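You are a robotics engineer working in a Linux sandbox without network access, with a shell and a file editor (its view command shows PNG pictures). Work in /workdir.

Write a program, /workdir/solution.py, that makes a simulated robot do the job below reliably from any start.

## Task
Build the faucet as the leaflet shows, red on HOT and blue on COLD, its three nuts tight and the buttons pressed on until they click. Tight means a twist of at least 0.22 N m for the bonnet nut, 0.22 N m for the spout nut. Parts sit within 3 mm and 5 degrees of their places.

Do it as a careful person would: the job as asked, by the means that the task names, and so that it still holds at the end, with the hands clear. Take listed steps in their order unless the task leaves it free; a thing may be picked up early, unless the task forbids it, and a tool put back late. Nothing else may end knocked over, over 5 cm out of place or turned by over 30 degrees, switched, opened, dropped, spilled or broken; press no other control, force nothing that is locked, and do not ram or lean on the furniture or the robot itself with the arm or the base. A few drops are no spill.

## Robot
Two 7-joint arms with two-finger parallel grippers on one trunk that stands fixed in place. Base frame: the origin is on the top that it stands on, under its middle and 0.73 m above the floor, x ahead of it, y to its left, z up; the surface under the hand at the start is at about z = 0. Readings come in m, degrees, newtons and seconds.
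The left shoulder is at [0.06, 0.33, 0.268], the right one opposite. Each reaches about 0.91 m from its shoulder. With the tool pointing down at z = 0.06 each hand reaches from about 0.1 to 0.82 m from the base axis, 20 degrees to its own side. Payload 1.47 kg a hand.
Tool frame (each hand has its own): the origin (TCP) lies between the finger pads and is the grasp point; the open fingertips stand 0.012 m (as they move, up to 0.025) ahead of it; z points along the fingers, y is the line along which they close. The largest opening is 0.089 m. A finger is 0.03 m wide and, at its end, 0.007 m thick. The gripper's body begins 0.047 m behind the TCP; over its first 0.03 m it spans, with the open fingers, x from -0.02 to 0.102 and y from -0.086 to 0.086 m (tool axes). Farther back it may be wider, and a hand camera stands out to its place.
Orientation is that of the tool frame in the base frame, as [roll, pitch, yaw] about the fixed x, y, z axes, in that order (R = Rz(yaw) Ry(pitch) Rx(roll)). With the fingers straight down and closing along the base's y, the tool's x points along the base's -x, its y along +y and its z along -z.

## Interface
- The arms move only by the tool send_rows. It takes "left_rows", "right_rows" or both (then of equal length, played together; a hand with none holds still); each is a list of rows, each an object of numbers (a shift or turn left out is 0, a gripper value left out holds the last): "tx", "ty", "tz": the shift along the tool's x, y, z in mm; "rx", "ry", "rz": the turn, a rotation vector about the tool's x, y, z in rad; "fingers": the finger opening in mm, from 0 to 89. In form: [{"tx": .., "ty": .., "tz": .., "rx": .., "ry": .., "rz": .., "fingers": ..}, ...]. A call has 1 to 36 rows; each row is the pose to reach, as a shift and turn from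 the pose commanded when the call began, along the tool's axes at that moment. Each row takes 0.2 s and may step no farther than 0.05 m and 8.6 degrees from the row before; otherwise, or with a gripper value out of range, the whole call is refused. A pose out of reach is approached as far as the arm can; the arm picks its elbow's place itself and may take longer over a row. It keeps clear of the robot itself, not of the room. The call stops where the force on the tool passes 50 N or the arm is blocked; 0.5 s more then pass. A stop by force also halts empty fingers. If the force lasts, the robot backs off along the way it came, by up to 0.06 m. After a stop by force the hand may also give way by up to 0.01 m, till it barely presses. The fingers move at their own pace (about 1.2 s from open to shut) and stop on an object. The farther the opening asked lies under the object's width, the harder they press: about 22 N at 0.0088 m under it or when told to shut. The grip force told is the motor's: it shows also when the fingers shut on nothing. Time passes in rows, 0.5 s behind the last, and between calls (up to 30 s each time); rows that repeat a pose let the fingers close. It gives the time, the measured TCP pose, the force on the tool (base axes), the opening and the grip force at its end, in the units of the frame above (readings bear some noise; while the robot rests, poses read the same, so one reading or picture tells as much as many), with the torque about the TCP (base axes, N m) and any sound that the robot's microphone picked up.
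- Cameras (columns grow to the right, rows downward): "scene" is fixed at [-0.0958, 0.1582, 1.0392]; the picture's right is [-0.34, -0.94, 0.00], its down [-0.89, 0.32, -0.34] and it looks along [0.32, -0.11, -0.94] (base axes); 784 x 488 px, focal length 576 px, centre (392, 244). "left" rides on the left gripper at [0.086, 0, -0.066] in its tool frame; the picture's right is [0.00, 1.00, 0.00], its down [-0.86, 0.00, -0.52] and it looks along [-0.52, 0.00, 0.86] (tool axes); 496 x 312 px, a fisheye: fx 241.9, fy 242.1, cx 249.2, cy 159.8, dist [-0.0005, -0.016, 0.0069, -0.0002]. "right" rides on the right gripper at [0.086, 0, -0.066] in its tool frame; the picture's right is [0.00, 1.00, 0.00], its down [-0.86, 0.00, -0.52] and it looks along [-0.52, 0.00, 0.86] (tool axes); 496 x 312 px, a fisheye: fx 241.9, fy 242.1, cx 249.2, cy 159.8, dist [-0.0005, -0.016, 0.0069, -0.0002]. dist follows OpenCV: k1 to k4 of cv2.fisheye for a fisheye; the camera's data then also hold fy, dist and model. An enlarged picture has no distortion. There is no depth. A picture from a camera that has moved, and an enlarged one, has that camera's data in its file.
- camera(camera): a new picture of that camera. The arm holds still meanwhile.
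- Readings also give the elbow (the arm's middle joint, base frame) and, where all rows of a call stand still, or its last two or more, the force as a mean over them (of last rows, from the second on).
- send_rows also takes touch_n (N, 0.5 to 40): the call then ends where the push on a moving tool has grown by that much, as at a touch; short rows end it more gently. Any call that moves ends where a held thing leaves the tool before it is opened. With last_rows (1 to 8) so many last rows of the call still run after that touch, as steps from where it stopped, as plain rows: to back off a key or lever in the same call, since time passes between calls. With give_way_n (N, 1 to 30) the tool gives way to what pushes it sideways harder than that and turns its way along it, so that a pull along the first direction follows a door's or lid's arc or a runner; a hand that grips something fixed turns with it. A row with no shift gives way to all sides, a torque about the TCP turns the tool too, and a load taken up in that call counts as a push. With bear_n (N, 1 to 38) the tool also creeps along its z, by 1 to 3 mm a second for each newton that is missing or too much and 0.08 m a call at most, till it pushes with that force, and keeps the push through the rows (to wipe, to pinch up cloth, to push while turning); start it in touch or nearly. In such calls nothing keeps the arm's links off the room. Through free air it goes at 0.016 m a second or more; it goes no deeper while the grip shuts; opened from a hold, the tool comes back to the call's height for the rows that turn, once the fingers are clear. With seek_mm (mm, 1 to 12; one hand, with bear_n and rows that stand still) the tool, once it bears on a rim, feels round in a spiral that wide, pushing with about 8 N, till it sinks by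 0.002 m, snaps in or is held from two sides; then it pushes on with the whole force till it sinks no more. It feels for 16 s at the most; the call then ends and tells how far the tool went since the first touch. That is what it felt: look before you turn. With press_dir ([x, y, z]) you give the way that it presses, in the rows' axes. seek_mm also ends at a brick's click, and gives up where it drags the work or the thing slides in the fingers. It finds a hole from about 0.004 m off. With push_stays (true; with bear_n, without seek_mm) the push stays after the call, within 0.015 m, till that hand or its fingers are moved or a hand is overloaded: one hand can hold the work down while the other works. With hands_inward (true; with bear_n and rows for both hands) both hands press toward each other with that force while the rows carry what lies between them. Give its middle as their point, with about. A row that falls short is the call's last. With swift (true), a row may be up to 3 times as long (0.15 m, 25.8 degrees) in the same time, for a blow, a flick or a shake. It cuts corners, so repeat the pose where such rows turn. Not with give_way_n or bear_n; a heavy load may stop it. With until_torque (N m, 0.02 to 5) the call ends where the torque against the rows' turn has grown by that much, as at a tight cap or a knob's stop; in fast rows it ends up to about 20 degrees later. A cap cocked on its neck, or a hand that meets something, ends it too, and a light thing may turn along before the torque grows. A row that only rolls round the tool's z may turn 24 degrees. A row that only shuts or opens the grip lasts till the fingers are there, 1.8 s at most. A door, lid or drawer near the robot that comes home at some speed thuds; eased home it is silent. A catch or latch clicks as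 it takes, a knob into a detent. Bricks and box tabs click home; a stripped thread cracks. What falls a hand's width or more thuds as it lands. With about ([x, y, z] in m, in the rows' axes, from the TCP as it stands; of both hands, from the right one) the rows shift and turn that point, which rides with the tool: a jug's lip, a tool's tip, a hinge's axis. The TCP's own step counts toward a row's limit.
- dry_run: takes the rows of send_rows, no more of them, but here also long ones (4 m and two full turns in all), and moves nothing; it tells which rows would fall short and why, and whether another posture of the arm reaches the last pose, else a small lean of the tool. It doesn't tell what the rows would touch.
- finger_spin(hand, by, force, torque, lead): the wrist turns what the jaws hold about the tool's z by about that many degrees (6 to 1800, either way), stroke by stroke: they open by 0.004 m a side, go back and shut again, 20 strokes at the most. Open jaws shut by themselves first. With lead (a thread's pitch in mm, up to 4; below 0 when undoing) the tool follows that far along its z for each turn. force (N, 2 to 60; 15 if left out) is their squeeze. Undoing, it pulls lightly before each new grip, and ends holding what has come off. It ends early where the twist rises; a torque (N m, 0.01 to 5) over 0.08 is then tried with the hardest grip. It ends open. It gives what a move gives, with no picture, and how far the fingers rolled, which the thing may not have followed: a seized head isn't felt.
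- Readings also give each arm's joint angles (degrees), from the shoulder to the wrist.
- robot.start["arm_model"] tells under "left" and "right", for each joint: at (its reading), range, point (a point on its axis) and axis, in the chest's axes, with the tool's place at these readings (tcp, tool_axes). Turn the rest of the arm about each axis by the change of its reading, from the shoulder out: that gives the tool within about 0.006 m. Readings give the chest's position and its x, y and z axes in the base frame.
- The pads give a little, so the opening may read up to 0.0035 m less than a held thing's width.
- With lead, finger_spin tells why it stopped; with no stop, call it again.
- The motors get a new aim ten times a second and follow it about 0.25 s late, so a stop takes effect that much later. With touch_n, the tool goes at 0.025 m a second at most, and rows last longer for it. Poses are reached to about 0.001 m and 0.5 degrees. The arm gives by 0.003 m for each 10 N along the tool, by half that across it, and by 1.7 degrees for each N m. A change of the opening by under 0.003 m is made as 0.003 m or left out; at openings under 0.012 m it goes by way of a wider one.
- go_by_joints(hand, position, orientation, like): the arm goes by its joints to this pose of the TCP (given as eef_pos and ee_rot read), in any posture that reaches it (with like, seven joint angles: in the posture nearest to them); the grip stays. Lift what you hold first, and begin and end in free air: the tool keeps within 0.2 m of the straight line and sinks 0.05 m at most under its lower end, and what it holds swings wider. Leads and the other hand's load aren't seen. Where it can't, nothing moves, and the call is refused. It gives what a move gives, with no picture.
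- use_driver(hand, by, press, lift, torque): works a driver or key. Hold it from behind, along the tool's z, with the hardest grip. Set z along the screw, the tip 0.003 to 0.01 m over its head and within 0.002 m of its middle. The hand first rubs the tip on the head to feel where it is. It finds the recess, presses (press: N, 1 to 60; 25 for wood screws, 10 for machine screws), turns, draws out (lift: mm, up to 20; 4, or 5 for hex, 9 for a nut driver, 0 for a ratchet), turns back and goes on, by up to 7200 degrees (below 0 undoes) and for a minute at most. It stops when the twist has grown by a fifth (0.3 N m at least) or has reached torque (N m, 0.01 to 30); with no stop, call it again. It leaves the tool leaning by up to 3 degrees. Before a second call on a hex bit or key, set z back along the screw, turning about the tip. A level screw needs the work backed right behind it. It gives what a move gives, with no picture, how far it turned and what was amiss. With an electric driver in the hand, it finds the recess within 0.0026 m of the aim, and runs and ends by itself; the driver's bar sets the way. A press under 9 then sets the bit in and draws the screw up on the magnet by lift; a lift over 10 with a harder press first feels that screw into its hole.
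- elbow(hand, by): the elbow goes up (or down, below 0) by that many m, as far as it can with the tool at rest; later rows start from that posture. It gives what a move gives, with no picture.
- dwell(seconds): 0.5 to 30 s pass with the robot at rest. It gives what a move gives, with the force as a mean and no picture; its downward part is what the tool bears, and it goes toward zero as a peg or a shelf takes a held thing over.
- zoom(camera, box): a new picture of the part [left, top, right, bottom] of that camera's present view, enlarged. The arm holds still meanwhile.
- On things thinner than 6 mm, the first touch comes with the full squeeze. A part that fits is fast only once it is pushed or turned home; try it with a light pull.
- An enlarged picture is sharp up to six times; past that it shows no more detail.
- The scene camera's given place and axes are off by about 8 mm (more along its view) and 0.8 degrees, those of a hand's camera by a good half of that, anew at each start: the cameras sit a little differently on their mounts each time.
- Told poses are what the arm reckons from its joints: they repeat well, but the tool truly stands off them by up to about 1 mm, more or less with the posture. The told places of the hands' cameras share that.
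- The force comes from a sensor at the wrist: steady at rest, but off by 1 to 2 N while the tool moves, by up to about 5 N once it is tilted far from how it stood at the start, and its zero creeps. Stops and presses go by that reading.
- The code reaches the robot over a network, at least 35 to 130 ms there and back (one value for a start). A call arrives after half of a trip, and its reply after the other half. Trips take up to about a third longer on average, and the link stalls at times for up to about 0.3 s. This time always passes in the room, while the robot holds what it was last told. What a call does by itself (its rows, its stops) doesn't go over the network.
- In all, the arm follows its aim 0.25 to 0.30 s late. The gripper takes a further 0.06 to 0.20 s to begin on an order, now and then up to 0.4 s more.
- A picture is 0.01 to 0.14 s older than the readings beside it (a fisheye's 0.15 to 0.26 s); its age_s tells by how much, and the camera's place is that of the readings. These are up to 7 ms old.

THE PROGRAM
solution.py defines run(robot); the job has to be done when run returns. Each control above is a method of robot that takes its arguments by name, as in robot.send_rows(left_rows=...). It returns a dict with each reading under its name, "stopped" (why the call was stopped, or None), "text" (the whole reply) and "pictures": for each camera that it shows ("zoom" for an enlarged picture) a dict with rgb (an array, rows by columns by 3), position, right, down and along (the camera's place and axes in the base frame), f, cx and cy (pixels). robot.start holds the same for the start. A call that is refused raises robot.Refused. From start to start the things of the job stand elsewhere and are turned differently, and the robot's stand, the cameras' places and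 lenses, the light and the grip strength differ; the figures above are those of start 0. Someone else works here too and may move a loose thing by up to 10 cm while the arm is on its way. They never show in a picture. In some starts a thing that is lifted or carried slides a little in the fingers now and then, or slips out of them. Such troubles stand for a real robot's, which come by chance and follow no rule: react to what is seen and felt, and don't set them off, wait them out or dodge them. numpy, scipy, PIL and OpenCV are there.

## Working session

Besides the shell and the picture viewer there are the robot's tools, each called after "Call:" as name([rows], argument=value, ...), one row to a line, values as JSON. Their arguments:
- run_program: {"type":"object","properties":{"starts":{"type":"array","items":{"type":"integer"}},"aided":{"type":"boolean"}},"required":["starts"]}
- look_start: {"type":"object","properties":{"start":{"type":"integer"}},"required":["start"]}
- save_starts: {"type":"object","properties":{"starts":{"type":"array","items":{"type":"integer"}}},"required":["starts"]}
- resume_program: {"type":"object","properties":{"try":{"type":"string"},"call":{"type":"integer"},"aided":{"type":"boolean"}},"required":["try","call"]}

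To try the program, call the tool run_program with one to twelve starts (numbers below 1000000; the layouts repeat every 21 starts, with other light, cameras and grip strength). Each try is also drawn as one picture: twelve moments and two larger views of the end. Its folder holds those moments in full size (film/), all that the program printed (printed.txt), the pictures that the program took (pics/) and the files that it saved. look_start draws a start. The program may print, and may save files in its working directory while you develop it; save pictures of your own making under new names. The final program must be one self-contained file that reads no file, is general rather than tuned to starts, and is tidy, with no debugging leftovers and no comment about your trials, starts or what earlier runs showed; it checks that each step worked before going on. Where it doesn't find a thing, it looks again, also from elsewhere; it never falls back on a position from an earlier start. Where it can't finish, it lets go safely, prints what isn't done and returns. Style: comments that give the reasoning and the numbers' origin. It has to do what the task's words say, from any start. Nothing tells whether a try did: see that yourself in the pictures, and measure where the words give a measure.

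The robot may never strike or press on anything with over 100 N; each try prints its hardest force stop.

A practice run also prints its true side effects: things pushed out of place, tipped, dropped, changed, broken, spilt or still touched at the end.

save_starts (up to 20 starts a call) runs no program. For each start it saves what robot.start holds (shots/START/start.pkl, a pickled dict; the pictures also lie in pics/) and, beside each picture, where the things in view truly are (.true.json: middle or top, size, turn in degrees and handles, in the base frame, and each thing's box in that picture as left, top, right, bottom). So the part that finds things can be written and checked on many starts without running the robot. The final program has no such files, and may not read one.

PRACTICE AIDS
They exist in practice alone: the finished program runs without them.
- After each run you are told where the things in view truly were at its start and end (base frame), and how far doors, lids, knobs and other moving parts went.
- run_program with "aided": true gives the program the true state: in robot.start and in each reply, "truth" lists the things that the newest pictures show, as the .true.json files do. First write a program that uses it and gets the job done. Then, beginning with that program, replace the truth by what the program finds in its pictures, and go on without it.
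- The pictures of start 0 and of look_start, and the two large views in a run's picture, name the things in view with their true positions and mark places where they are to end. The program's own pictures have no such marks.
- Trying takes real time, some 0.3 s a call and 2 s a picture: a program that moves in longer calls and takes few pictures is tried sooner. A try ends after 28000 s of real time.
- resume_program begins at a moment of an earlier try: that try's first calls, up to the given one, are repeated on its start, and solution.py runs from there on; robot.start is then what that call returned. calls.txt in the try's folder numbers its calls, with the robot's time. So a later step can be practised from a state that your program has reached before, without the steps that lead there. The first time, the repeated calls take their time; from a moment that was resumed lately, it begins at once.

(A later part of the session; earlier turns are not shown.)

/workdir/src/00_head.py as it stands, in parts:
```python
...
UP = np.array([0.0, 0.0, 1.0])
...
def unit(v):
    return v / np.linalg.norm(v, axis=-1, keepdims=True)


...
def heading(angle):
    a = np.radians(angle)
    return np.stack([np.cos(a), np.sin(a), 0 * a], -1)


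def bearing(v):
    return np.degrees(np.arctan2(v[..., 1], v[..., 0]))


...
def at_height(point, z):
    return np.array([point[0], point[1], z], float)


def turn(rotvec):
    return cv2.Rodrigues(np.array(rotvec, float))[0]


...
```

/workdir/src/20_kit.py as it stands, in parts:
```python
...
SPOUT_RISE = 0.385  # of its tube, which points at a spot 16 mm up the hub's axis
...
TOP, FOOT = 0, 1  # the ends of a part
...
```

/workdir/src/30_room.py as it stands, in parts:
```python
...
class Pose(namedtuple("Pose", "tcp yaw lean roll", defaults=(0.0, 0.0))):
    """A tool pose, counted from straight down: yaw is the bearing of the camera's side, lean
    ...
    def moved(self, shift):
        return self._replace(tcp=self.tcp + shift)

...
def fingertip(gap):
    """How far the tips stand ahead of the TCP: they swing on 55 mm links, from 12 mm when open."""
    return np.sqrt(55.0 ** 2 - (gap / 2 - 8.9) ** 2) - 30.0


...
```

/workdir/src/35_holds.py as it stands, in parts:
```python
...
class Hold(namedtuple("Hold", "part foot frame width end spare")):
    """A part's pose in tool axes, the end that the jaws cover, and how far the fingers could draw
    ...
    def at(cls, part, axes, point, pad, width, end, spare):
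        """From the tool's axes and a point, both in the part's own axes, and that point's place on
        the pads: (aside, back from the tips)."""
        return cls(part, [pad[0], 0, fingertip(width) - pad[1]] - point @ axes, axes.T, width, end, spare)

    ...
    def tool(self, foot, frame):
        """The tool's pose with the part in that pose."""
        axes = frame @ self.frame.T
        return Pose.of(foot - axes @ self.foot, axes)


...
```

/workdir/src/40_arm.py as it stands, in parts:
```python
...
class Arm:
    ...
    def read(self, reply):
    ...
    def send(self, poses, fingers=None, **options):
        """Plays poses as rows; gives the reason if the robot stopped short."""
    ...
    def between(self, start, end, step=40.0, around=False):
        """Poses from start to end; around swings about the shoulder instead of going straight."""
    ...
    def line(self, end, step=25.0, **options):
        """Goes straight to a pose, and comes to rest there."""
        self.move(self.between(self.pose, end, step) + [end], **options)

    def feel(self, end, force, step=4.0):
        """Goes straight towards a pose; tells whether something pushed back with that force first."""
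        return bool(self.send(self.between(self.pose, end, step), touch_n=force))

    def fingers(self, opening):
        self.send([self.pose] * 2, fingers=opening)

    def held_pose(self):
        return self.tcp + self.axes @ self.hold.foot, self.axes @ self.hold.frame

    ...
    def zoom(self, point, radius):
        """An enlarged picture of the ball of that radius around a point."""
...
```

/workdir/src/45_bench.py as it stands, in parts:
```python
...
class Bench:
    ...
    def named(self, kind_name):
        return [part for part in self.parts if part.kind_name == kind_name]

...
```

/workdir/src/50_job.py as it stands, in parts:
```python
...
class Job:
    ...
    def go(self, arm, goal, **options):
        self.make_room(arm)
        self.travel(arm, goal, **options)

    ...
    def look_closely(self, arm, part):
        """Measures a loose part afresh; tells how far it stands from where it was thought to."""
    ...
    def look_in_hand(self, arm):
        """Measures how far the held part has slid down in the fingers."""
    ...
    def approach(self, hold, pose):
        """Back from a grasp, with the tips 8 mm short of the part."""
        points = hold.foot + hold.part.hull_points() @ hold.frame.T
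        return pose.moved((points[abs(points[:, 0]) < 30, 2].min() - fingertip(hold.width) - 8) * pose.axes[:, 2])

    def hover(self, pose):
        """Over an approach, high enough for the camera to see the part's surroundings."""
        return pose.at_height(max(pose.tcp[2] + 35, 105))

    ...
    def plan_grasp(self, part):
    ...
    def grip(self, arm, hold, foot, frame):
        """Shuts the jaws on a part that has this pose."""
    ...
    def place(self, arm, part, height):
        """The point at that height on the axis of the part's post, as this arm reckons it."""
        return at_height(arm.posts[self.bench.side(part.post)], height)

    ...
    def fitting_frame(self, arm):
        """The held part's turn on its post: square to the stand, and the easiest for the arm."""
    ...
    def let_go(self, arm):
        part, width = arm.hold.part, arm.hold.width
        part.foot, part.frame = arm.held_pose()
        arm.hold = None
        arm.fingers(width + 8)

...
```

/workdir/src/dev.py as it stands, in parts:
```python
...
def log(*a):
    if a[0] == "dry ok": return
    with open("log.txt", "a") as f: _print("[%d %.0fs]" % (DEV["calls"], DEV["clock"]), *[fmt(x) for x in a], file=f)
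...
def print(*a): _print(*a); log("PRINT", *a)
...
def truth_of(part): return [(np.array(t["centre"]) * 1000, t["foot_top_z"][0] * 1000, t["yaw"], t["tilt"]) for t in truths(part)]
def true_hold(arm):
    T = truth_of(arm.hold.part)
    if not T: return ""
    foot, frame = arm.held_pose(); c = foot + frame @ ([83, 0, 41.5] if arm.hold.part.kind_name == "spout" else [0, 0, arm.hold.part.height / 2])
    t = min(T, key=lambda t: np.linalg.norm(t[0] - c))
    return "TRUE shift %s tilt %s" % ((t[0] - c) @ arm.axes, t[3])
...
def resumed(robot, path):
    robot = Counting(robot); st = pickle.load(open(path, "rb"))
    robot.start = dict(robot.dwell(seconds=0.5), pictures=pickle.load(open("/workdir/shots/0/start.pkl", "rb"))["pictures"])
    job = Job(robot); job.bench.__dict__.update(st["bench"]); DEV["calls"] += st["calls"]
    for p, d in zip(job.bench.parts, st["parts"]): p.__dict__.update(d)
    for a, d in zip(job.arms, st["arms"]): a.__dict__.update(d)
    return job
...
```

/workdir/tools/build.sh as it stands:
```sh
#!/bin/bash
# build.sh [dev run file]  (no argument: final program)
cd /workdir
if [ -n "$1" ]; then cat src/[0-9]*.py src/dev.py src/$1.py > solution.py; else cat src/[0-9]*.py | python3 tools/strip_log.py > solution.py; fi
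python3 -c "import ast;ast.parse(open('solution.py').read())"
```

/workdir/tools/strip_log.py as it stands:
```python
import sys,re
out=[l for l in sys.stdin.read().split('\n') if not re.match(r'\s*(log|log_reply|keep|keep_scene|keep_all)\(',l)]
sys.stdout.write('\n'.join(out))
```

```bash
cd /workdir
cat > src/dev_x.py <<'E'


def run(robot):
    job = resumed(robot, "/workdir/runs/031_start26/state_263.pkl")
    part = job.bench.named("spout")[0]; kind = part.kind
    arm, hold, pose = job.plan_grasp(part)
    job.go(arm, job.hover(job.approach(hold, pose)), fingers=30); job.look_closely(arm, part)
    for d, off, force in ((95, (0, 0), 5), (95, (1.5, 0), 5), (102, (0, 1.5), 5), (102, (-1.5, 0), 5), (72, (0, 0), 5), (72, (1, 1), 5)):
        log("-----", d, off)
        hold = Hold.at(part, Pose(None, 180, 0).axes, np.array([d, 0, 16 + SPOUT_RISE * d]), (0, 14), 18, TOP, 10)
        pose = hold.tool(part.foot, part.frame)
        job.go(arm, job.approach(hold, pose), fingers=30); arm.feel(pose, 8); job.grip(arm, hold, part.foot, part.frame); part.foot = None
        arm.line(pose.moved(60 * UP), 6)
        frame = job.fitting_frame(arm); at = lambda z: arm.hold.tool(job.place(arm, part, z) + [*off, 0], frame)
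        job.go(arm, at(kind.entry + 30).moved([0, 150, 0])); job.go(arm, at(kind.entry + 15)); job.look_in_hand(arm)
        arm.feel(at(kind.entry + 3), 4)
        arm.send(arm.between(arm.pose, at(kind.stop - 1), 2.0), touch_n=force, give_way_n=1)
        arm.zoom(arm.tcp, 40); log("lowered", arm.held_pose()[0] - job.place(arm, part, 0), arm.pose, arm.force, true_hold(arm))
        job.let_go(arm); arm.line(arm.pose.moved(50 * UP)); arm.zoom(part.foot, 60); log("let go", truth_of(part))
        pose = Pose(job.place(arm, part, 135 + 31 + fingertip(31)), bearing(job.bench.frame[:, 0]))
        job.go(arm, pose, fingers=31)
        arm.feel(pose.moved(-53 * UP), 25, 2); log("pressed", arm.tcp[2] - fingertip(31) - 31, arm.force, arm.gap)
        arm.line(pose); arm.zoom(part.foot, 60); log("after", truth_of(part))
        part.foot, part.frame = job.place(arm, part, 85), frame
    part.done = True
    for part in (job.bench.named("handle")[1], job.bench.named("button")[0], job.bench.named("spout nut")[0]):
        arm, hold, pose = job.plan_grasp(part)
        job.go(arm, job.hover(job.approach(hold, pose)), fingers=40); job.look_closely(arm, part)
        for lean, direction in ((0, 0), (20, 180)):
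            top = Pose(part.foot + part.height * UP, pose.yaw, lean); top = top.moved(-top.axes @ [-15 * np.sign(lean) * 0.85, 0, fingertip(0)])
            arm.line(top.moved(8 * UP), fingers=0); arm.fingers(0)
            arm.feel(top.moved(-6 * UP), 4, 1.0); log("on top", arm.tcp - top.tcp, arm.force)
            arm.send([arm.pose] * 4 + arm.between(arm.pose, arm.pose.moved(25 * heading(pose.yaw + direction)), 3), bear_n=4, press_dir=(-UP @ arm.axes).tolist()); log("dragged", arm.tcp - top.tcp, arm.force)
            arm.line(arm.pose.moved(70 * UP), fingers=40); part.foot = part.foot + 25 * heading(pose.yaw + direction)
            try: job.look_closely(arm, part)
            except Trouble as t: log(t, truth_of(part)); break
            log(truth_of(part))
E
tools/build.sh dev_x
```

```text
(no output)
```

Call:
resume_program(try="031_start26", call=263, aided=true)

```text
start 26: the program crashed; ended at 709 s after 52 calls; force stops 0; side effects: none; picture: runs/033_start26/film.png
truly, at the start (base frame, m): cover plate middle [0.212, 0.02, 0.007], turned -75.0 degrees; valve seal middle [0.061, -0.081, 0.007], turned -87.0 degrees; hot cartridge middle [0.164, 0.206, 0.037], turned -116.0 degrees; valve shroud middle [0.261, -0.208, 0.025], turned -79.0 degrees; cross handle middle [0.382, 0.133, 0.008], turned -44.0 degrees; valve seal middle [0.056, -0.137, 0.007], turned -123.0 degrees; cold cartridge middle [0.207, 0.296, 0.037], turned -116.0 degrees; valve shroud middle [0.265, -0.331, 0.025], turned -89.0 degrees; cross handle middle [0.41, 0.304, 0.008], turned -23.0 degrees; spray diverter middle [0.185, 0.251, 0.022], turned -116.0 degrees; bearing ring middle [0.405, -0.259, 0.004], turned -116.0 degrees; swivel spout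 middle [0.375, 0.421, 0.056], turned -74.0 degrees; bonnet nut middle [0.276, 0.207, 0.009], turned -88.0 degrees; hot button middle [0.321, -0.326, 0.006], turned -74.0 degrees; bonnet nut middle [0.279, 0.268, 0.009], turned -90.0 degrees; cold button middle [0.337, -0.173, 0.006], turned -126.0 degrees
truly, at the end (base frame, m): cover plate middle [0.311, -0.001, 0.07], turned -90.0 degrees; valve seal middle [0.309, -0.101, 0.08], turned 1.0 degrees; hot cartridge middle [0.31, 0.102, 0.119], turned -115.0 degrees; valve shroud middle [0.263, -0.215, 0.025], turned -76.0 degrees; cross handle middle [0.382, 0.133, 0.008], turned -44.0 degrees; valve seal middle [0.311, 0.103, 0.08], turned -151.0 degrees; cold cartridge middle [0.31, -0.102, 0.119], turned -161.0 degrees; valve shroud middle [0.265, -0.331, 0.025], turned -89.0 degrees; cross handle middle [0.41, 0.304, 0.008], turned -23.0 degrees; spray diverter middle [0.31, 0.0, 0.116], turned -133.0 degrees; bearing ring middle [0.31, 0.0, 0.081], turned -102.0 degrees; swivel spout middle [0.17, -0.117, 0.015], turned 73.0 degrees; bonnet nut middle [0.31, 0.102, 0.109], turned -123.0 degrees; hot button middle [0.321, -0.326, 0.006], turned -74.0 degrees; bonnet nut middle [0.31, -0.102, 0.109], turned -156.0 degrees; cold button middle [0.337, -0.173, 0.006], turned -126.0 degrees
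Traceback (most recent call last):
  File "solution.py", line 1613, in run
    job.go(arm, job.approach(hold, pose), fingers=30); arm.feel(pose, 8); job.grip(arm, hold, part.foot, part.frame); part.foot = None
                                                                          ~~~~~~~~^^^^^^^^^^^^^^^^^^^^^^^^^^^^^^^^^^
  File "solution.py", line 1365, in grip
    raise Trouble("the fingers did not close on it")
<run_path>.Trouble: the fingers did not close on it
```

```bash
cd /workdir && cut -c1-200 runs/033_start26/log.txt | grep -v "reply (stopped in row .* the tool touched"; cat runs/033_start26/printed.txt | tail -5
```

```text
[265 635s] plan spout left ([388.2 422.6  68.4] 18.23 0.00 0.00) end 0 pitch 0.00 0
[268 640s] look spout 0.78 paint 0.39 [454.7 443.9  14.5] off [ 0.  -0.6  0. ] yaw -164.04 -161.77
[268 640s] ----- 95 (0 0)
[272 645s] gripped spout 17.70 27.90 [-0.5 -0.1 -0.3]
[278 654s] in hand spout 0.46 shift [-0.1  0.2 -0.7] tilt 0.72 gap 17.70 TRUE shift [-0.3  1.   0.2] tilt 0
[281 658s] lowered [  0.9  -0.8 123.1] ([216.    0.2 186.7] -0.00 0.10 -0.10) [-0.7  0.  -3.1] TRUE shift [0.3 1.1 0.5] tilt 0
[284 661s] let go (([225.   0. 132.] 85.00 -90.00 3))
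[287 669s] pressed 85.95 [-1.6  2.3  8.8] 31.30
[289 670s] after (([226.   0. 123.] 77.00 -90.00 3))
[289 670s] ----- 95 (1.50 0)
[293 676s] gripped spout 17.70 27.80 [-0.2 -0.4 -0.1]
[299 684s] in hand spout 0.49 shift [ 3.4 -0.1  1. ] tilt 7.79 gap 17.70 TRUE shift [-1.6  0.7  4. ] tilt 3
[302 688s] lowered [  1.3   0.2 123. ] ([215.5   0.5 184.4] 0.30 0.20 0.10) [-0.4  0.1 -2.8] TRUE shift [-1.1  0.6  3.2] tilt 4
[305 691s] let go (([ 170. -117.   15.] -13.00 73.00 96))
[308 699s] pressed 81.80 [-0.4 -0.3 -0.2] 30.80
[310 700s] after (([ 170. -117.   15.] -13.00 73.00 96))
[310 700s] ----- 102 (0 1.50)
[314 707s] gripped spout 0.00 23.00 [-0.4 -0.1 -0.2]
    job.go(arm, job.approach(hold, pose), fingers=30); arm.feel(pose, 8); job.grip(arm, hold, part.foot, part.frame); part.foot = None
                                                                          ~~~~~~~~^^^^^^^^^^^^^^^^^^^^^^^^^^^^^^^^^^
  File "solution.py", line 1365, in grip
    raise Trouble("the fingers did not close on it")
<run_path>.Trouble: the fingers did not close on it
```

```bash
cd /workdir && python3 - <<'E'
s=open('src/dev_x.py').read()
s=s.replace("((95, (0, 0), 5), (95, (1.5, 0), 5), (102, (0, 1.5), 5), (102, (-1.5, 0), 5), (72, (0, 0), 5), (72, (1, 1), 5))","((92, (0, 0), 12), (92, (1.5, 0), 12), (92, (-1, 1), 12), (72, (0, 0), 12), (72, (1, 1), 12), (72, (-1.5, 0), 12))")
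s=s.replace("""        arm.send(arm.between(arm.pose, at(kind.stop - 1), 2.0), touch_n=force, give_way_n=1)
        arm.zoom(arm.tcp, 40); log("lowered", arm.held_pose()[0] - job.place(arm, part, 0), arm.pose, arm.force, true_hold(arm))
""","""        for k in range(3):
            arm.send(arm.between(arm.pose, arm.pose.at_height(at(kind.stop - 1).tcp[2]), 2.0), touch_n=force, give_way_n=1)
            arm.zoom(arm.tcp, 40); log("lowered", arm.held_pose()[0] - job.place(arm, part, 0), arm.pose, arm.force, true_hold(arm))
            if arm.held_pose()[0][2] < 110: break
            if k == 1: arm.send([arm.pose] * 2, bear_n=8, seek_mm=4, press_dir=(-UP @ arm.axes).tolist()); arm.line(arm.pose.moved(UP))
""")
s=s.replace("part.foot, part.frame = job.place(arm, part, 85), frame","part.foot, part.frame = job.place(arm, part, 85.5), frame @ turn([0, np.radians(2.5), 0])")
open('src/dev_x.py','w').write(s)
E
tools/build.sh dev_x
```

```text
(no output)
```

Call:
resume_program(try="031_start26", call=263, aided=true)

```text
start 26: the program crashed; ended at 711 s after 51 calls; force stops 0; side effects: faucet spout is still touched; picture: runs/034_start26/film.png
truly, at the start (base frame, m): cover plate middle [0.212, 0.02, 0.007], turned -75.0 degrees; valve seal middle [0.061, -0.081, 0.007], turned -87.0 degrees; hot cartridge middle [0.164, 0.206, 0.037], turned -116.0 degrees; valve shroud middle [0.261, -0.208, 0.025], turned -79.0 degrees; cross handle middle [0.382, 0.133, 0.008], turned -44.0 degrees; valve seal middle [0.056, -0.137, 0.007], turned -123.0 degrees; cold cartridge middle [0.207, 0.296, 0.037], turned -116.0 degrees; valve shroud middle [0.265, -0.331, 0.025], turned -89.0 degrees; cross handle middle [0.41, 0.304, 0.008], turned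 -23.0 degrees; spray diverter middle [0.185, 0.251, 0.022], turned -116.0 degrees; bearing ring middle [0.405, -0.259, 0.004], turned -116.0 degrees; swivel spout middle [0.375, 0.421, 0.056], turned -74.0 degrees; bonnet nut middle [0.276, 0.207, 0.009], turned -88.0 degrees; hot button middle [0.321, -0.326, 0.006], turned -74.0 degrees; bonnet nut middle [0.279, 0.268, 0.009], turned -90.0 degrees; cold button middle [0.337, -0.173, 0.006], turned -126.0 degrees
truly, at the end (base frame, m): cover plate middle [0.311, 0.0, 0.07], turned -90.0 degrees; hot cartridge middle [0.31, 0.102, 0.119], turned -115.0 degrees; valve shroud middle [0.261, -0.208, 0.025], turned -79.0 degrees; cross handle middle [0.382, 0.133, 0.008], turned -44.0 degrees; cold cartridge middle [0.31, -0.102, 0.119], turned -161.0 degrees; valve shroud middle [0.265, -0.331, 0.025], turned -89.0 degrees; cross handle middle [0.41, 0.304, 0.008], turned -23.0 degrees; spray diverter middle [0.309, 0.0, 0.116], turned -132.0 degrees; bearing ring middle [0.31, 0.0, 0.081], turned -102.0 degrees; swivel spout middle [0.199, -0.004, 0.102], turned -89.0 degrees; bonnet nut middle [0.31, 0.102, 0.109], turned -123.0 degrees; hot button middle [0.321, -0.326, 0.006], turned -74.0 degrees; bonnet nut middle [0.31, -0.102, 0.109], turned -156.0 degrees; cold button middle [0.337, -0.173, 0.006], turned -126.0 degrees; spout nut middle [0.409, -0.195, 0.011], turned -83.0 degrees; cartridge holder middle [0.185, 0.251, 0.01], turned -116.0 degrees
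Traceback (most recent call last):
  File "solution.py", line 1613, in run
    job.go(arm, job.approach(hold, pose), fingers=30); arm.feel(pose, 8); job.grip(arm, hold, part.foot, part.frame); part.foot = None
    ~~~~~~^^^^^^^^^^^^^^^^^^^^^^^^^^^^^^^^^^^^^^^^^^^
  File "solution.py", line 1135, in go
    self.travel(arm, goal, **options)
    ~~~~~~~~~~~^^^^^^^^^^^^^^^^^^^^^^
  File "solution.py", line 1097, in travel
    return arm.move(route, **options)
           ~~~~~~~~^^^^^^^^^^^^^^^^^^
  File "solution.py", line 792, in move
    raise Trouble(stopped or "the arm fell short of its goal")
<run_path>.Trouble: the arm fell short of its goal
```

```bash
cd /workdir && cut -c1-200 runs/034_start26/log.txt | grep -v "gripped\|-- *plan"; cat runs/034_start26/printed.txt | tail -2
```

```text
[265 635s] plan spout left ([388.2 422.6  68.4] 18.23 0.00 0.00) end 0 pitch 0.00 0
[268 640s] look spout 0.76 paint 0.39 [454.6 443.8  14.6] off [-0.1 -0.7  0.1] yaw -165.40 -161.77
[268 640s] ----- 92 (0 0)
[278 655s] in hand spout 0.62 shift [ 3.9 -0.2  2.9] tilt 8.17 gap 17.70 TRUE shift [0.7 0.6 0.7] tilt 0
[281 662s] lowered [ 0.2 -0.5 85.2] ([218.9   1.3 147.3] -0.30 0.30 -0.40) [-1.5 -0.2 -0.4] TRUE shift [0.1 1.1 0.3] tilt 1
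[284 665s] let go (([226.   0. 123.] 77.00 -90.00 3))
[287 673s] pressed 86.05 [-0.9  2.1  9.4] 31.30
[288 674s] short [ 1.4 -0.6  4.8] [ 12.9 -10.3  38.7 132.8   7.7  55.6  46.6]
[290 675s] after (([226.   0. 123.] 77.00 -90.00 3))
[290 675s] ----- 92 (1.50 0)
[300 689s] in hand spout 0.78 shift [-4.6 -0.3 -0.5] tilt 9.28 gap 17.70 TRUE shift [ 1.3  0.7 -0. ] tilt 0
[303 696s] lowered [-4.6  0.  97.6] ([209.6   0.6 154.2] 0.30 3.70 -0.10) [ 1.3  0.1 -1.6] TRUE shift [ 0.2  0.6 -0.3] tilt 14
[306 699s] let go (([220.   0. 134.] 69.00 -90.00 14))
[309 707s] pressed 82.79 [2.1 0.1 1.6] 38.90
[311 708s] after (([257.   0.  99.] -12.00 -89.00 66))
[311 708s] ----- 92 (-1 1)
[313 710s] short [ -2.8   2.6 -14. ] [ 22.9 -25.2  40.  139.8  15.3  59.7  52.8]
[314 711s] short [ -3.1   2.7 -13.7] [ 22.9 -25.2  40.2 139.7  15.   59.6  53. ]
    raise Trouble(stopped or "the arm fell short of its goal")
<run_path>.Trouble: the arm fell short of its goal
```

```bash
cd /workdir
grep -h -B6 -A3 "fell short\|no way" runs/031_start29/log.txt | cut -c1-330 | head -24; python3 - <<'E'
import re,glob,collections
for tag in ('after','in hand','look'):
    D=collections.defaultdict(list)
    for f in glob.glob('/workdir/runs/031_*/log.txt'):
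        for l in open(f):
            m=re.match(r'\[\d+ \d+s\] '+tag+r' (?:hot |cold )?([a-z ]+) (-?[\d.]+) (.*)',l)
            if not m: continue
            v=re.findall(r'\[([^\]]*)\]',m[3]); z=[float(x) for x in v[0].split()]
            p=re.search(r'paint ([\d.]+)',l)
            D[m[1]].append((float(m[2]),z[2],float(p[1]) if p else 0))
    print('==',tag)
    for k,v in D.items(): print('%-11s'%k,' '.join(('%d/%.0f'%(100*a,z) if tag!='look' else '%d'%(100*a))+('' if tag=='in hand' else '/%d'%(100*p)) for a,z,p in sorted(v)[:12]))
E
grep -h "reply" runs/031_*/log.txt | sed 's/^\[[^]]*\] *reply//; s/[-0-9.]\+/N/g' | sort | uniq -c | sort -rn | cut -c1-260 | head -20
```

```text
[126 188s] plan hot seal right ([ 148.4 -275.4   35.1] 45.00 -32.00 0.00) end 0 pitch 32.00 0
[129 193s] look hot seal 0.65 paint 0.71 [ 146.4 -280.1    0.3] off [ 2.6 -0.1  0.3] yaw 0.00 0.00
[132 198s] gripped hot seal 15.60 27.90 [ 1.  -0.3  0.3]
[133 198s] in hand hot seal 0.39 shift [-0.3  1.5 -0.4] tilt 0.15 gap 15.60 TRUE shift [-1.5 -0.2  0.8] tilt 0
[134 199s] short [-0.2 -0.2 25.2] [ 14.6 -22.9  27.9 173.7   7.8  59.2 -13.5]
[135 200s] short [-0.1 -0.1 25.3] [ 14.6 -22.9  28.  173.7   7.8  59.2 -13.5]
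[135 200s] PRINT hot seal: the arm fell short of its goal
[136 202s] ===== hot seal
[140 207s] find hot seal (200 105) ((0.87 [ 145.7 -279.9    0. ]) (0.11 [ 188.  -488.3   -0. ]) (0.08 [ 189.3 -505.7   -0. ]))
[141 207s] plan hot seal right ([ 150.3 -275.4   35.1] 45.00 -32.00 0.00) end 0 pitch 32.00 0
[144 212s] look hot seal 0.66 paint 0.74 [ 146.8 -279.5    0.5] off [1.1 0.4 0.5] yaw 0.00 0.00
[147 216s] gripped hot seal 16.00 27.30 [ 0.7 -0.1  0.4]
[148 216s] in hand hot seal 0.40 shift [ 0.3  1.5 -0.4] tilt 0.25 gap 16.00 TRUE shift [-0.3  1.   0.2] tilt 2
[149 217s] short [-0.4 -0.4 23.9] [ 16.5 -22.6  25.7 173.5   6.5  59.3 -12.1]
[150 218s] short [-0.3 -0.3 24. ] [ 16.5 -22.5  25.7 173.5   6.5  59.3 -12.1]
[150 218s] PRINT hot seal: the arm fell short of its goal
[151 220s] ===== hot seal
[155 224s] find hot seal (200 105) ((0.88 [ 146.5 -279.6    0. ]) (0.12 [ 189.5 -485.    -0. ]) (0.00 [252.3 125.    0. ]))
[156 224s] plan hot seal right ([ 151.  -275.    35.1] 45.00 -32.00 0.00) end 0 pitch 32.00 0
[159 230s] look hot seal 0.59 paint 0.65 [ 147.1 -278.9    0.2] off [0.6 0.7 0.2] yaw 0.00 0.00
[162 234s] gripped hot seal 15.60 28.00 [ 0.2 -0.3  0.3]
[163 234s] in hand hot seal 0.38 shift [-0.3  0.7 -0.5] tilt 0.12 gap 15.60 TRUE shift [-0.6  0.8  0.4] tilt 1
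[164 235s] short [-0.1 -0.4 23.6] [ 18.6 -22.3  23.2 173.5   5.5  59.3 -11.5]
[165 236s] short [ 0.  -0.3 23.7] [ 18.6 -22.3  23.2 173.5   5.5  59.3 -11.4]
== after
plate       40/-2/23 41/0/21 43/-2/22 44/-1/24 45/-4/22 45/-1/23
diverter    44/0/56 45/-0/52 46/-0/52 48/-0/54 53/-0/60 53/0/65
seal        23/22/0 25/20/3 25/22/0 30/24/0 31/22/0 32/22/0 32/23/0 32/24/0 33/22/0 33/23/0
cartridge   66/-1/51 68/0/38 68/0/53 69/-0/53 69/0/46 72/1/50 73/0/56 74/-0/52 74/0/55 75/0/49 76/0/53 78/-0/56
ring        50/0/71 52/-0/61 52/0/63 52/1/72 53/-0/64 55/0/69
bonnet nut  49/-0/81 50/-0/77 52/1/77 52/1/80 55/0/73 56/0/77 56/1/80 56/-0/72 56/0/77 59/-0/69 59/0/70 60/1/78
shroud      56/1/61 62/1/65 64/-0/66 64/1/62 67/0/60 68/1/63 69/0/56 69/1/55 70/0/56 70/0/60 74/0/63
handle      43/-1/77 54/-1/73 55/-1/73 56/-1/74 57/-1/73 60/-1/77 60/-1/77 62/-10/65 62/-1/76 63/-2/71 64/-2/67
button      77/0/89 77/0/100 79/0/98 79/1/93 81/0/91 82/0/89 82/1/96 82/1/90 84/-1/100 84/0/98 85/0/87 86/0/91
spout       44/1/35 61/3/26 64/16/34 66/3/33 69/3/33
spout nut   61/-0/96 62/-0/91 65/-0/93 68/0/89
== in hand
plate       53/0 53/0 54/-1 54/0 54/0 56/-0 56/-0 56/1 57/0 57/0 57/1 59/0
diverter    23/-8 33/-8 38/-8 40/-9 40/-0 47/0 66/0 67/0 72/0 73/-0 73/-0 76/-1
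seal        20/8 23/-0 23/0 24/1 26/1 27/0 28/0 30/-0 30/0 30/1 31/-0 31/0
cartridge   60/0 67/-0 68/-1 68/-0 69/-0 69/-0 70/-0 71/-1 71/-0 72/-0 72/0 72/1
ring        47/2 73/-1 74/-0 75/-1 75/-0 76/-1 78/0 79/-0 81/-0 83/-0 83/-0 85/-1
bonnet nut  56/-0 56/0 57/-0 57/0 61/0 62/-0 64/-0 64/0 64/0 65/-1 66/-1 68/-0
shroud      60/-1 70/-0 71/-1 74/-1 74/-0 75/-1 75/-1 75/-0 76/-1 76/-0 76/0 77/-0
handle      52/-1 59/0 60/0 60/0 60/0 60/1 61/0 61/0 61/0 61/1 62/-0 62/0
button      56/0 59/1 60/-0 61/-0 61/0 62/-0 62/0 63/1 64/1 64/1 67/2 68/0
spout       44/0 51/0 55/-4 56/-3 56/1 57/-3 60/-1 62/-4 64/-3 68/1
spout nut   49/-0 52/-0 54/1 56/1 57/-1 62/-0 62/-0 63/-1 64/-1 67/0
== look
plate       49/28 52/26 53/34 55/28 55/37 59/33 60/37 62/35 65/35 67/35
diverter    54/40 59/38 59/42 60/46 60/42 62/46
seal        59/65 61/56 63/59 63/72 65/71 66/74 68/72 69/84 69/69 71/62 73/69 74/62
cartridge   63/53 63/49 64/53 67/54 67/51 67/54 70/54 70/52 70/52 73/56 78/49 78/54
ring        92/68 93/60 94/64 94/73 94/63 94/68
bonnet nut  72/57 74/60 75/56 76/60 77/33 78/60 80/67 81/60 81/60 82/61 83/43 83/60
shroud      78/63 79/60 81/59 81/61 82/61 82/57 84/56 85/63 86/65 86/57 86/53 87/56
spout nut   0/0 38/16 38/18 38/20 40/40 41/11 42/31 44/24 49/28 64/88 67/90 68/82
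handle      64/46 65/37 66/49 68/54 69/48 70/54 70/55 72/50 72/54 75/45 75/50 75/51
button      85/87 86/91 86/93 87/90 87/96 88/93 89/96 89/96 90/89 91/93 92/85 94/93
spout       69/37 74/39 75/37 75/37 78/39
     16  (fingers rolled: N strokes: N)
     16  (fingers rolled: N strokes: N stopped: the twist at the wrist rose to the torque asked for)
     10  (heard: snap)
      8  (the left tool went since the first touch: [N, N, N] stopped in row N (left hand): it sank and bears again, or is held from two sides)
      4  (the right tool went since the first touch: [N, N, N] stopped in row N (right hand): it sank and bears again, or is held from two sides)
      4  (the left tool went since the first touch: [N, N, N])
      3  (stopped in row N (right hand): the held thing left the tool)
      2  (the right tool went since the first touch: [N, N, N] heard: snap stopped in row N (right hand): it sank and bears again, or is held from two sides)
      1  (heard: thud stopped in row N (right hand): the held thing left the tool)
      1  (heard: thud stopped in row N (left hand): the held thing left the tool)
```

```bash
cd /workdir && cat > /tmp/a.py <<'E'
exec(open('/workdir/tools/off.py').read())
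S=pickle.load(open('/workdir/shots/0/start.pkl','rb'))
M=S['arm_model']['right']; J=M['joints'] if 'joints' in M else M
_print([ (k, type(v)) for k,v in M.items()]); 
for j in J: _print(j)
def fk(q):
    R=np.eye(3); t=np.zeros(3); pts=[]
    for j,a in zip(J,q):
        p=1000*np.array(j['point']); pts.append(R@p+t+[0,0,268]); r=turn(np.radians(a-j['at'])*np.array(j['axis']))
        t=t+R@(p-r@p); R=R@r
    return np.array(pts), R@(1000*np.array(M['tcp']))+t+[0,0,268]
P,t=fk([14.6,-22.9,27.9,173.7,7.8,59.2,-13.5]); _print(P,t,np.linalg.norm(P[5]-P[1]))
for j4 in (100,140,160,170,175): P,t=fk([14.6,-22.9,27.9,j4,7.8,59.2,-13.5]); _print(j4,np.linalg.norm(P[5]-P[1]))
E
python3 /tmp/a.py
```

```text
[('at', <class 'list'>), ('range', <class 'list'>), ('point', <class 'list'>), ('axis', <class 'list'>), ('slides', <class 'list'>), ('tcp', <class 'list'>), ('tool_axes', <class 'list'>)]
at
range
point
axis
slides
tcp
tool_axesTraceback (most recent call last):
  File "/tmp/a.py", line 12, in <module>
    P,t=fk([14.6,-22.9,27.9,173.7,7.8,59.2,-13.5]); _print(P,t,np.linalg.norm(P[5]-P[1]))
        ~~^^^^^^^^^^^^^^^^^^^^^^^^^^^^^^^^^^^^^^^^
  File "/tmp/a.py", line 9, in fk
    p=1000*np.array(j['point']); pts.append(R@p+t+[0,0,268]); r=turn(np.radians(a-j['at'])*np.array(j['axis']))
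                    ~^^^^^^^^^
TypeError: string indices must be integers, not 'str'
```

```bash
cd /workdir && cat > tools/fk.py <<'E'
S=pickle.load(open('/workdir/shots/0/start.pkl','rb'))
def fk(name,q):
    M=S['arm_model'][name]; R=np.eye(3); t=np.zeros(3); pts=[]
    for at,p,ax,a in zip(M['at'],M['point'],M['axis'],q):
        p=1000*np.array(p); pts.append(R@p+t+[0,0,268]); r=turn(np.radians(a-at)*unit(np.array(ax)))
        t=t+R@(p-r@p); R=R@r
    return np.array(pts), R@(1000*np.array(M['tcp']))+t+[0,0,268]
E
cat > /tmp/a.py <<'E'
exec(open('/workdir/tools/off.py').read()); exec(open('/workdir/tools/fk.py').read())
_print(S['arm_model']['right']['range'])
P,t=fk('right',[14.6,-22.9,27.9,173.7,7.8,59.2,-13.5]); _print(P,t,np.linalg.norm(P[5]-P[1]))
for j4 in (100,140,150,160,170,175): P,t=fk('right',[14.6,-22.9,27.9,j4,7.8,59.2,-13.5]); _print(j4,np.linalg.norm(P[5]-P[1]))
E
python3 /tmp/a.py
```

```text
[[-175.0, 175.0], [-116.0, 118.0], [-175.0, 175.0], [-3.0, 181.0], [-175.0, 175.0], [-95.0, 178.0], [-175.0, 175.0]]
[[  60.  -330.   268. ]
 [  60.  -330.   268. ]
 [ -50.3 -358.7  537.9]
 [ -15.1 -324.2  556. ]
 [ 186.6 -216.2  289.6]
 [ 186.6 -216.2  289.6]
 [ 206.7 -220.4  168.1]] [ 150.3 -276.3   41.1] 171.59116736159046
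100 508.5402686860747
140 341.6321298005646
150 292.9850118446107
160 242.4831746790811
170 190.80825970728444
175 164.8508325379772
```

```bash
cd /workdir && python3 - <<'E'
import pickle,glob,collections,numpy as np
D=collections.defaultdict(list)
for f in sorted(glob.glob('runs/028_*/drops.pkl')):
    out,T=pickle.load(open(f,'rb'))
    for name,last,ts in out:
        if not ts: D[name.replace('hot ','').replace('cold ','')].append('?'); continue
        t=min(ts,key=lambda t:np.linalg.norm(1000*np.array(t['centre'][:2])-last[:2]))
        D[name.replace('hot ','').replace('cold ','')].append('%d@%d/%d(h%d)'%(t['tilt'],1000*t['foot_top_z'][0],np.linalg.norm(1000*np.array(t['centre'][:2])-last[:2]),last[2]))
for k,v in D.items(): print(k,' '.join(v))
print(T[0])
E
```

```text
Traceback (most recent call last):
  File "<stdin>", line 7, in <module>
  File "<stdin>", line 7, in <lambda>
TypeError: 'NoneType' object is not subscriptable
```

```bash
cd /workdir && python3 - <<'E'
import pickle,glob,collections,numpy as np
D=collections.defaultdict(list)
for f in sorted(glob.glob('runs/028_*/drops.pkl')):
    out,T=pickle.load(open(f,'rb'))
    for name,last,ts in out:
        if last is None: continue
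        if not ts: D[name.replace('hot ','').replace('cold ','')].append('?'); continue
        t=min(ts,key=lambda t:np.linalg.norm(1000*np.array(t['centre'][:2])-last[:2]))
        D[name.replace('hot ','').replace('cold ','')].append('%d@%d/%d(h%d)'%(t['tilt'],1000*t['foot_top_z'][0],np.linalg.norm(1000*np.array(t['centre'][:2])-last[:2]),last[2]))
for k,v in D.items(): print(k,' '.join(v))
print(T[0])
E
```

```text
diverter 90@-2/73(h62) 90@-2/13(h88) 102@-2/93(h145) 90@-1/8(h129) 90@-2/20(h42) 90@-2/31(h42)
seal 0@0/6(h29) 90@-4/56(h129) 90@-2/61(h70) 180@0/71(h129) 90@-4/22(h70) 90@4/18(h106) 0@0/6(h69) 0@0/53(h69) 90@-2/14(h29) 90@-4/71(h82) 90@-2/156(h98)
ring 0@0/95(h148) 0@0/8(h116) 0@0/116(h145) 0@0/7(h61) 180@0/87(h145) 0@0/24(h173)
cartridge 81@-9/173(h129) 81@-9/244(h145) 87@-7/55(h106) 81@-5/33(h82) 0@0/21(h41) 73@-5/44(h83) 81@-9/52(h62) 56@4/11(h42) 96@9/20(h42) 81@-7/50(h42) 81@-9/178(h124) 81@-8/165(h114)
bonnet nut 0@0/13(h97) 0@0/92(h129) 90@-9/189(h166) 0@0/1(h129) 0@0/11(h83) 34@-5/34(h129) 0@0/13(h37) 0@0/137(h147) 180@0/190(h145)
spout 96@-13/161(h110) 14@-40/80(h80) 14@-39/84(h110) 96@-13/162(h129) 8@-23/81(h80) 7@13/90(h50)
shroud 90@-10/160(h145) 0@0/5(h29) 90@-8/106(h97) 0@0/32(h0) 0@0/76(h0) 0@0/8(h29) 0@0/5(h67) 180@0/66(h129) 0@0/4(h98) 0@0/3(h30) 0@0/75(h113) 180@0/169(h129)
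spout nut ? ? ? ? ?
handle 0@0/59(h154) 160@-9/32(h129) 0@0/12(h56) 0@0/28(h53) 180@0/107(h154) 180@0/43(h80) 180@0/53(h166) 0@0/37(h129) 0@0/52(h115)
button 146@-2/166(h131) 90@-3/212(h82) 0@0/34(h0) 0@0/41(h0) 90@0/113(h141) 0@0/25(h0) 0@50/2(h104) 0@0/16(h38) 0@73/1(h166) 0@0/5(h79) 0@0/40(h83)
plate 0@0/2(h56) 179@0/43(h145) 0@0/18(h145) 1@0/2(h122)
{'name': 'cover plate', 'centre': [0.269, -0.065, 0.008], 'size': [0.258, 0.054, 0.014], 'yaw': -83.0, 'tilt': 1, 'foot_top_z': [0.0, 0.016]}
```

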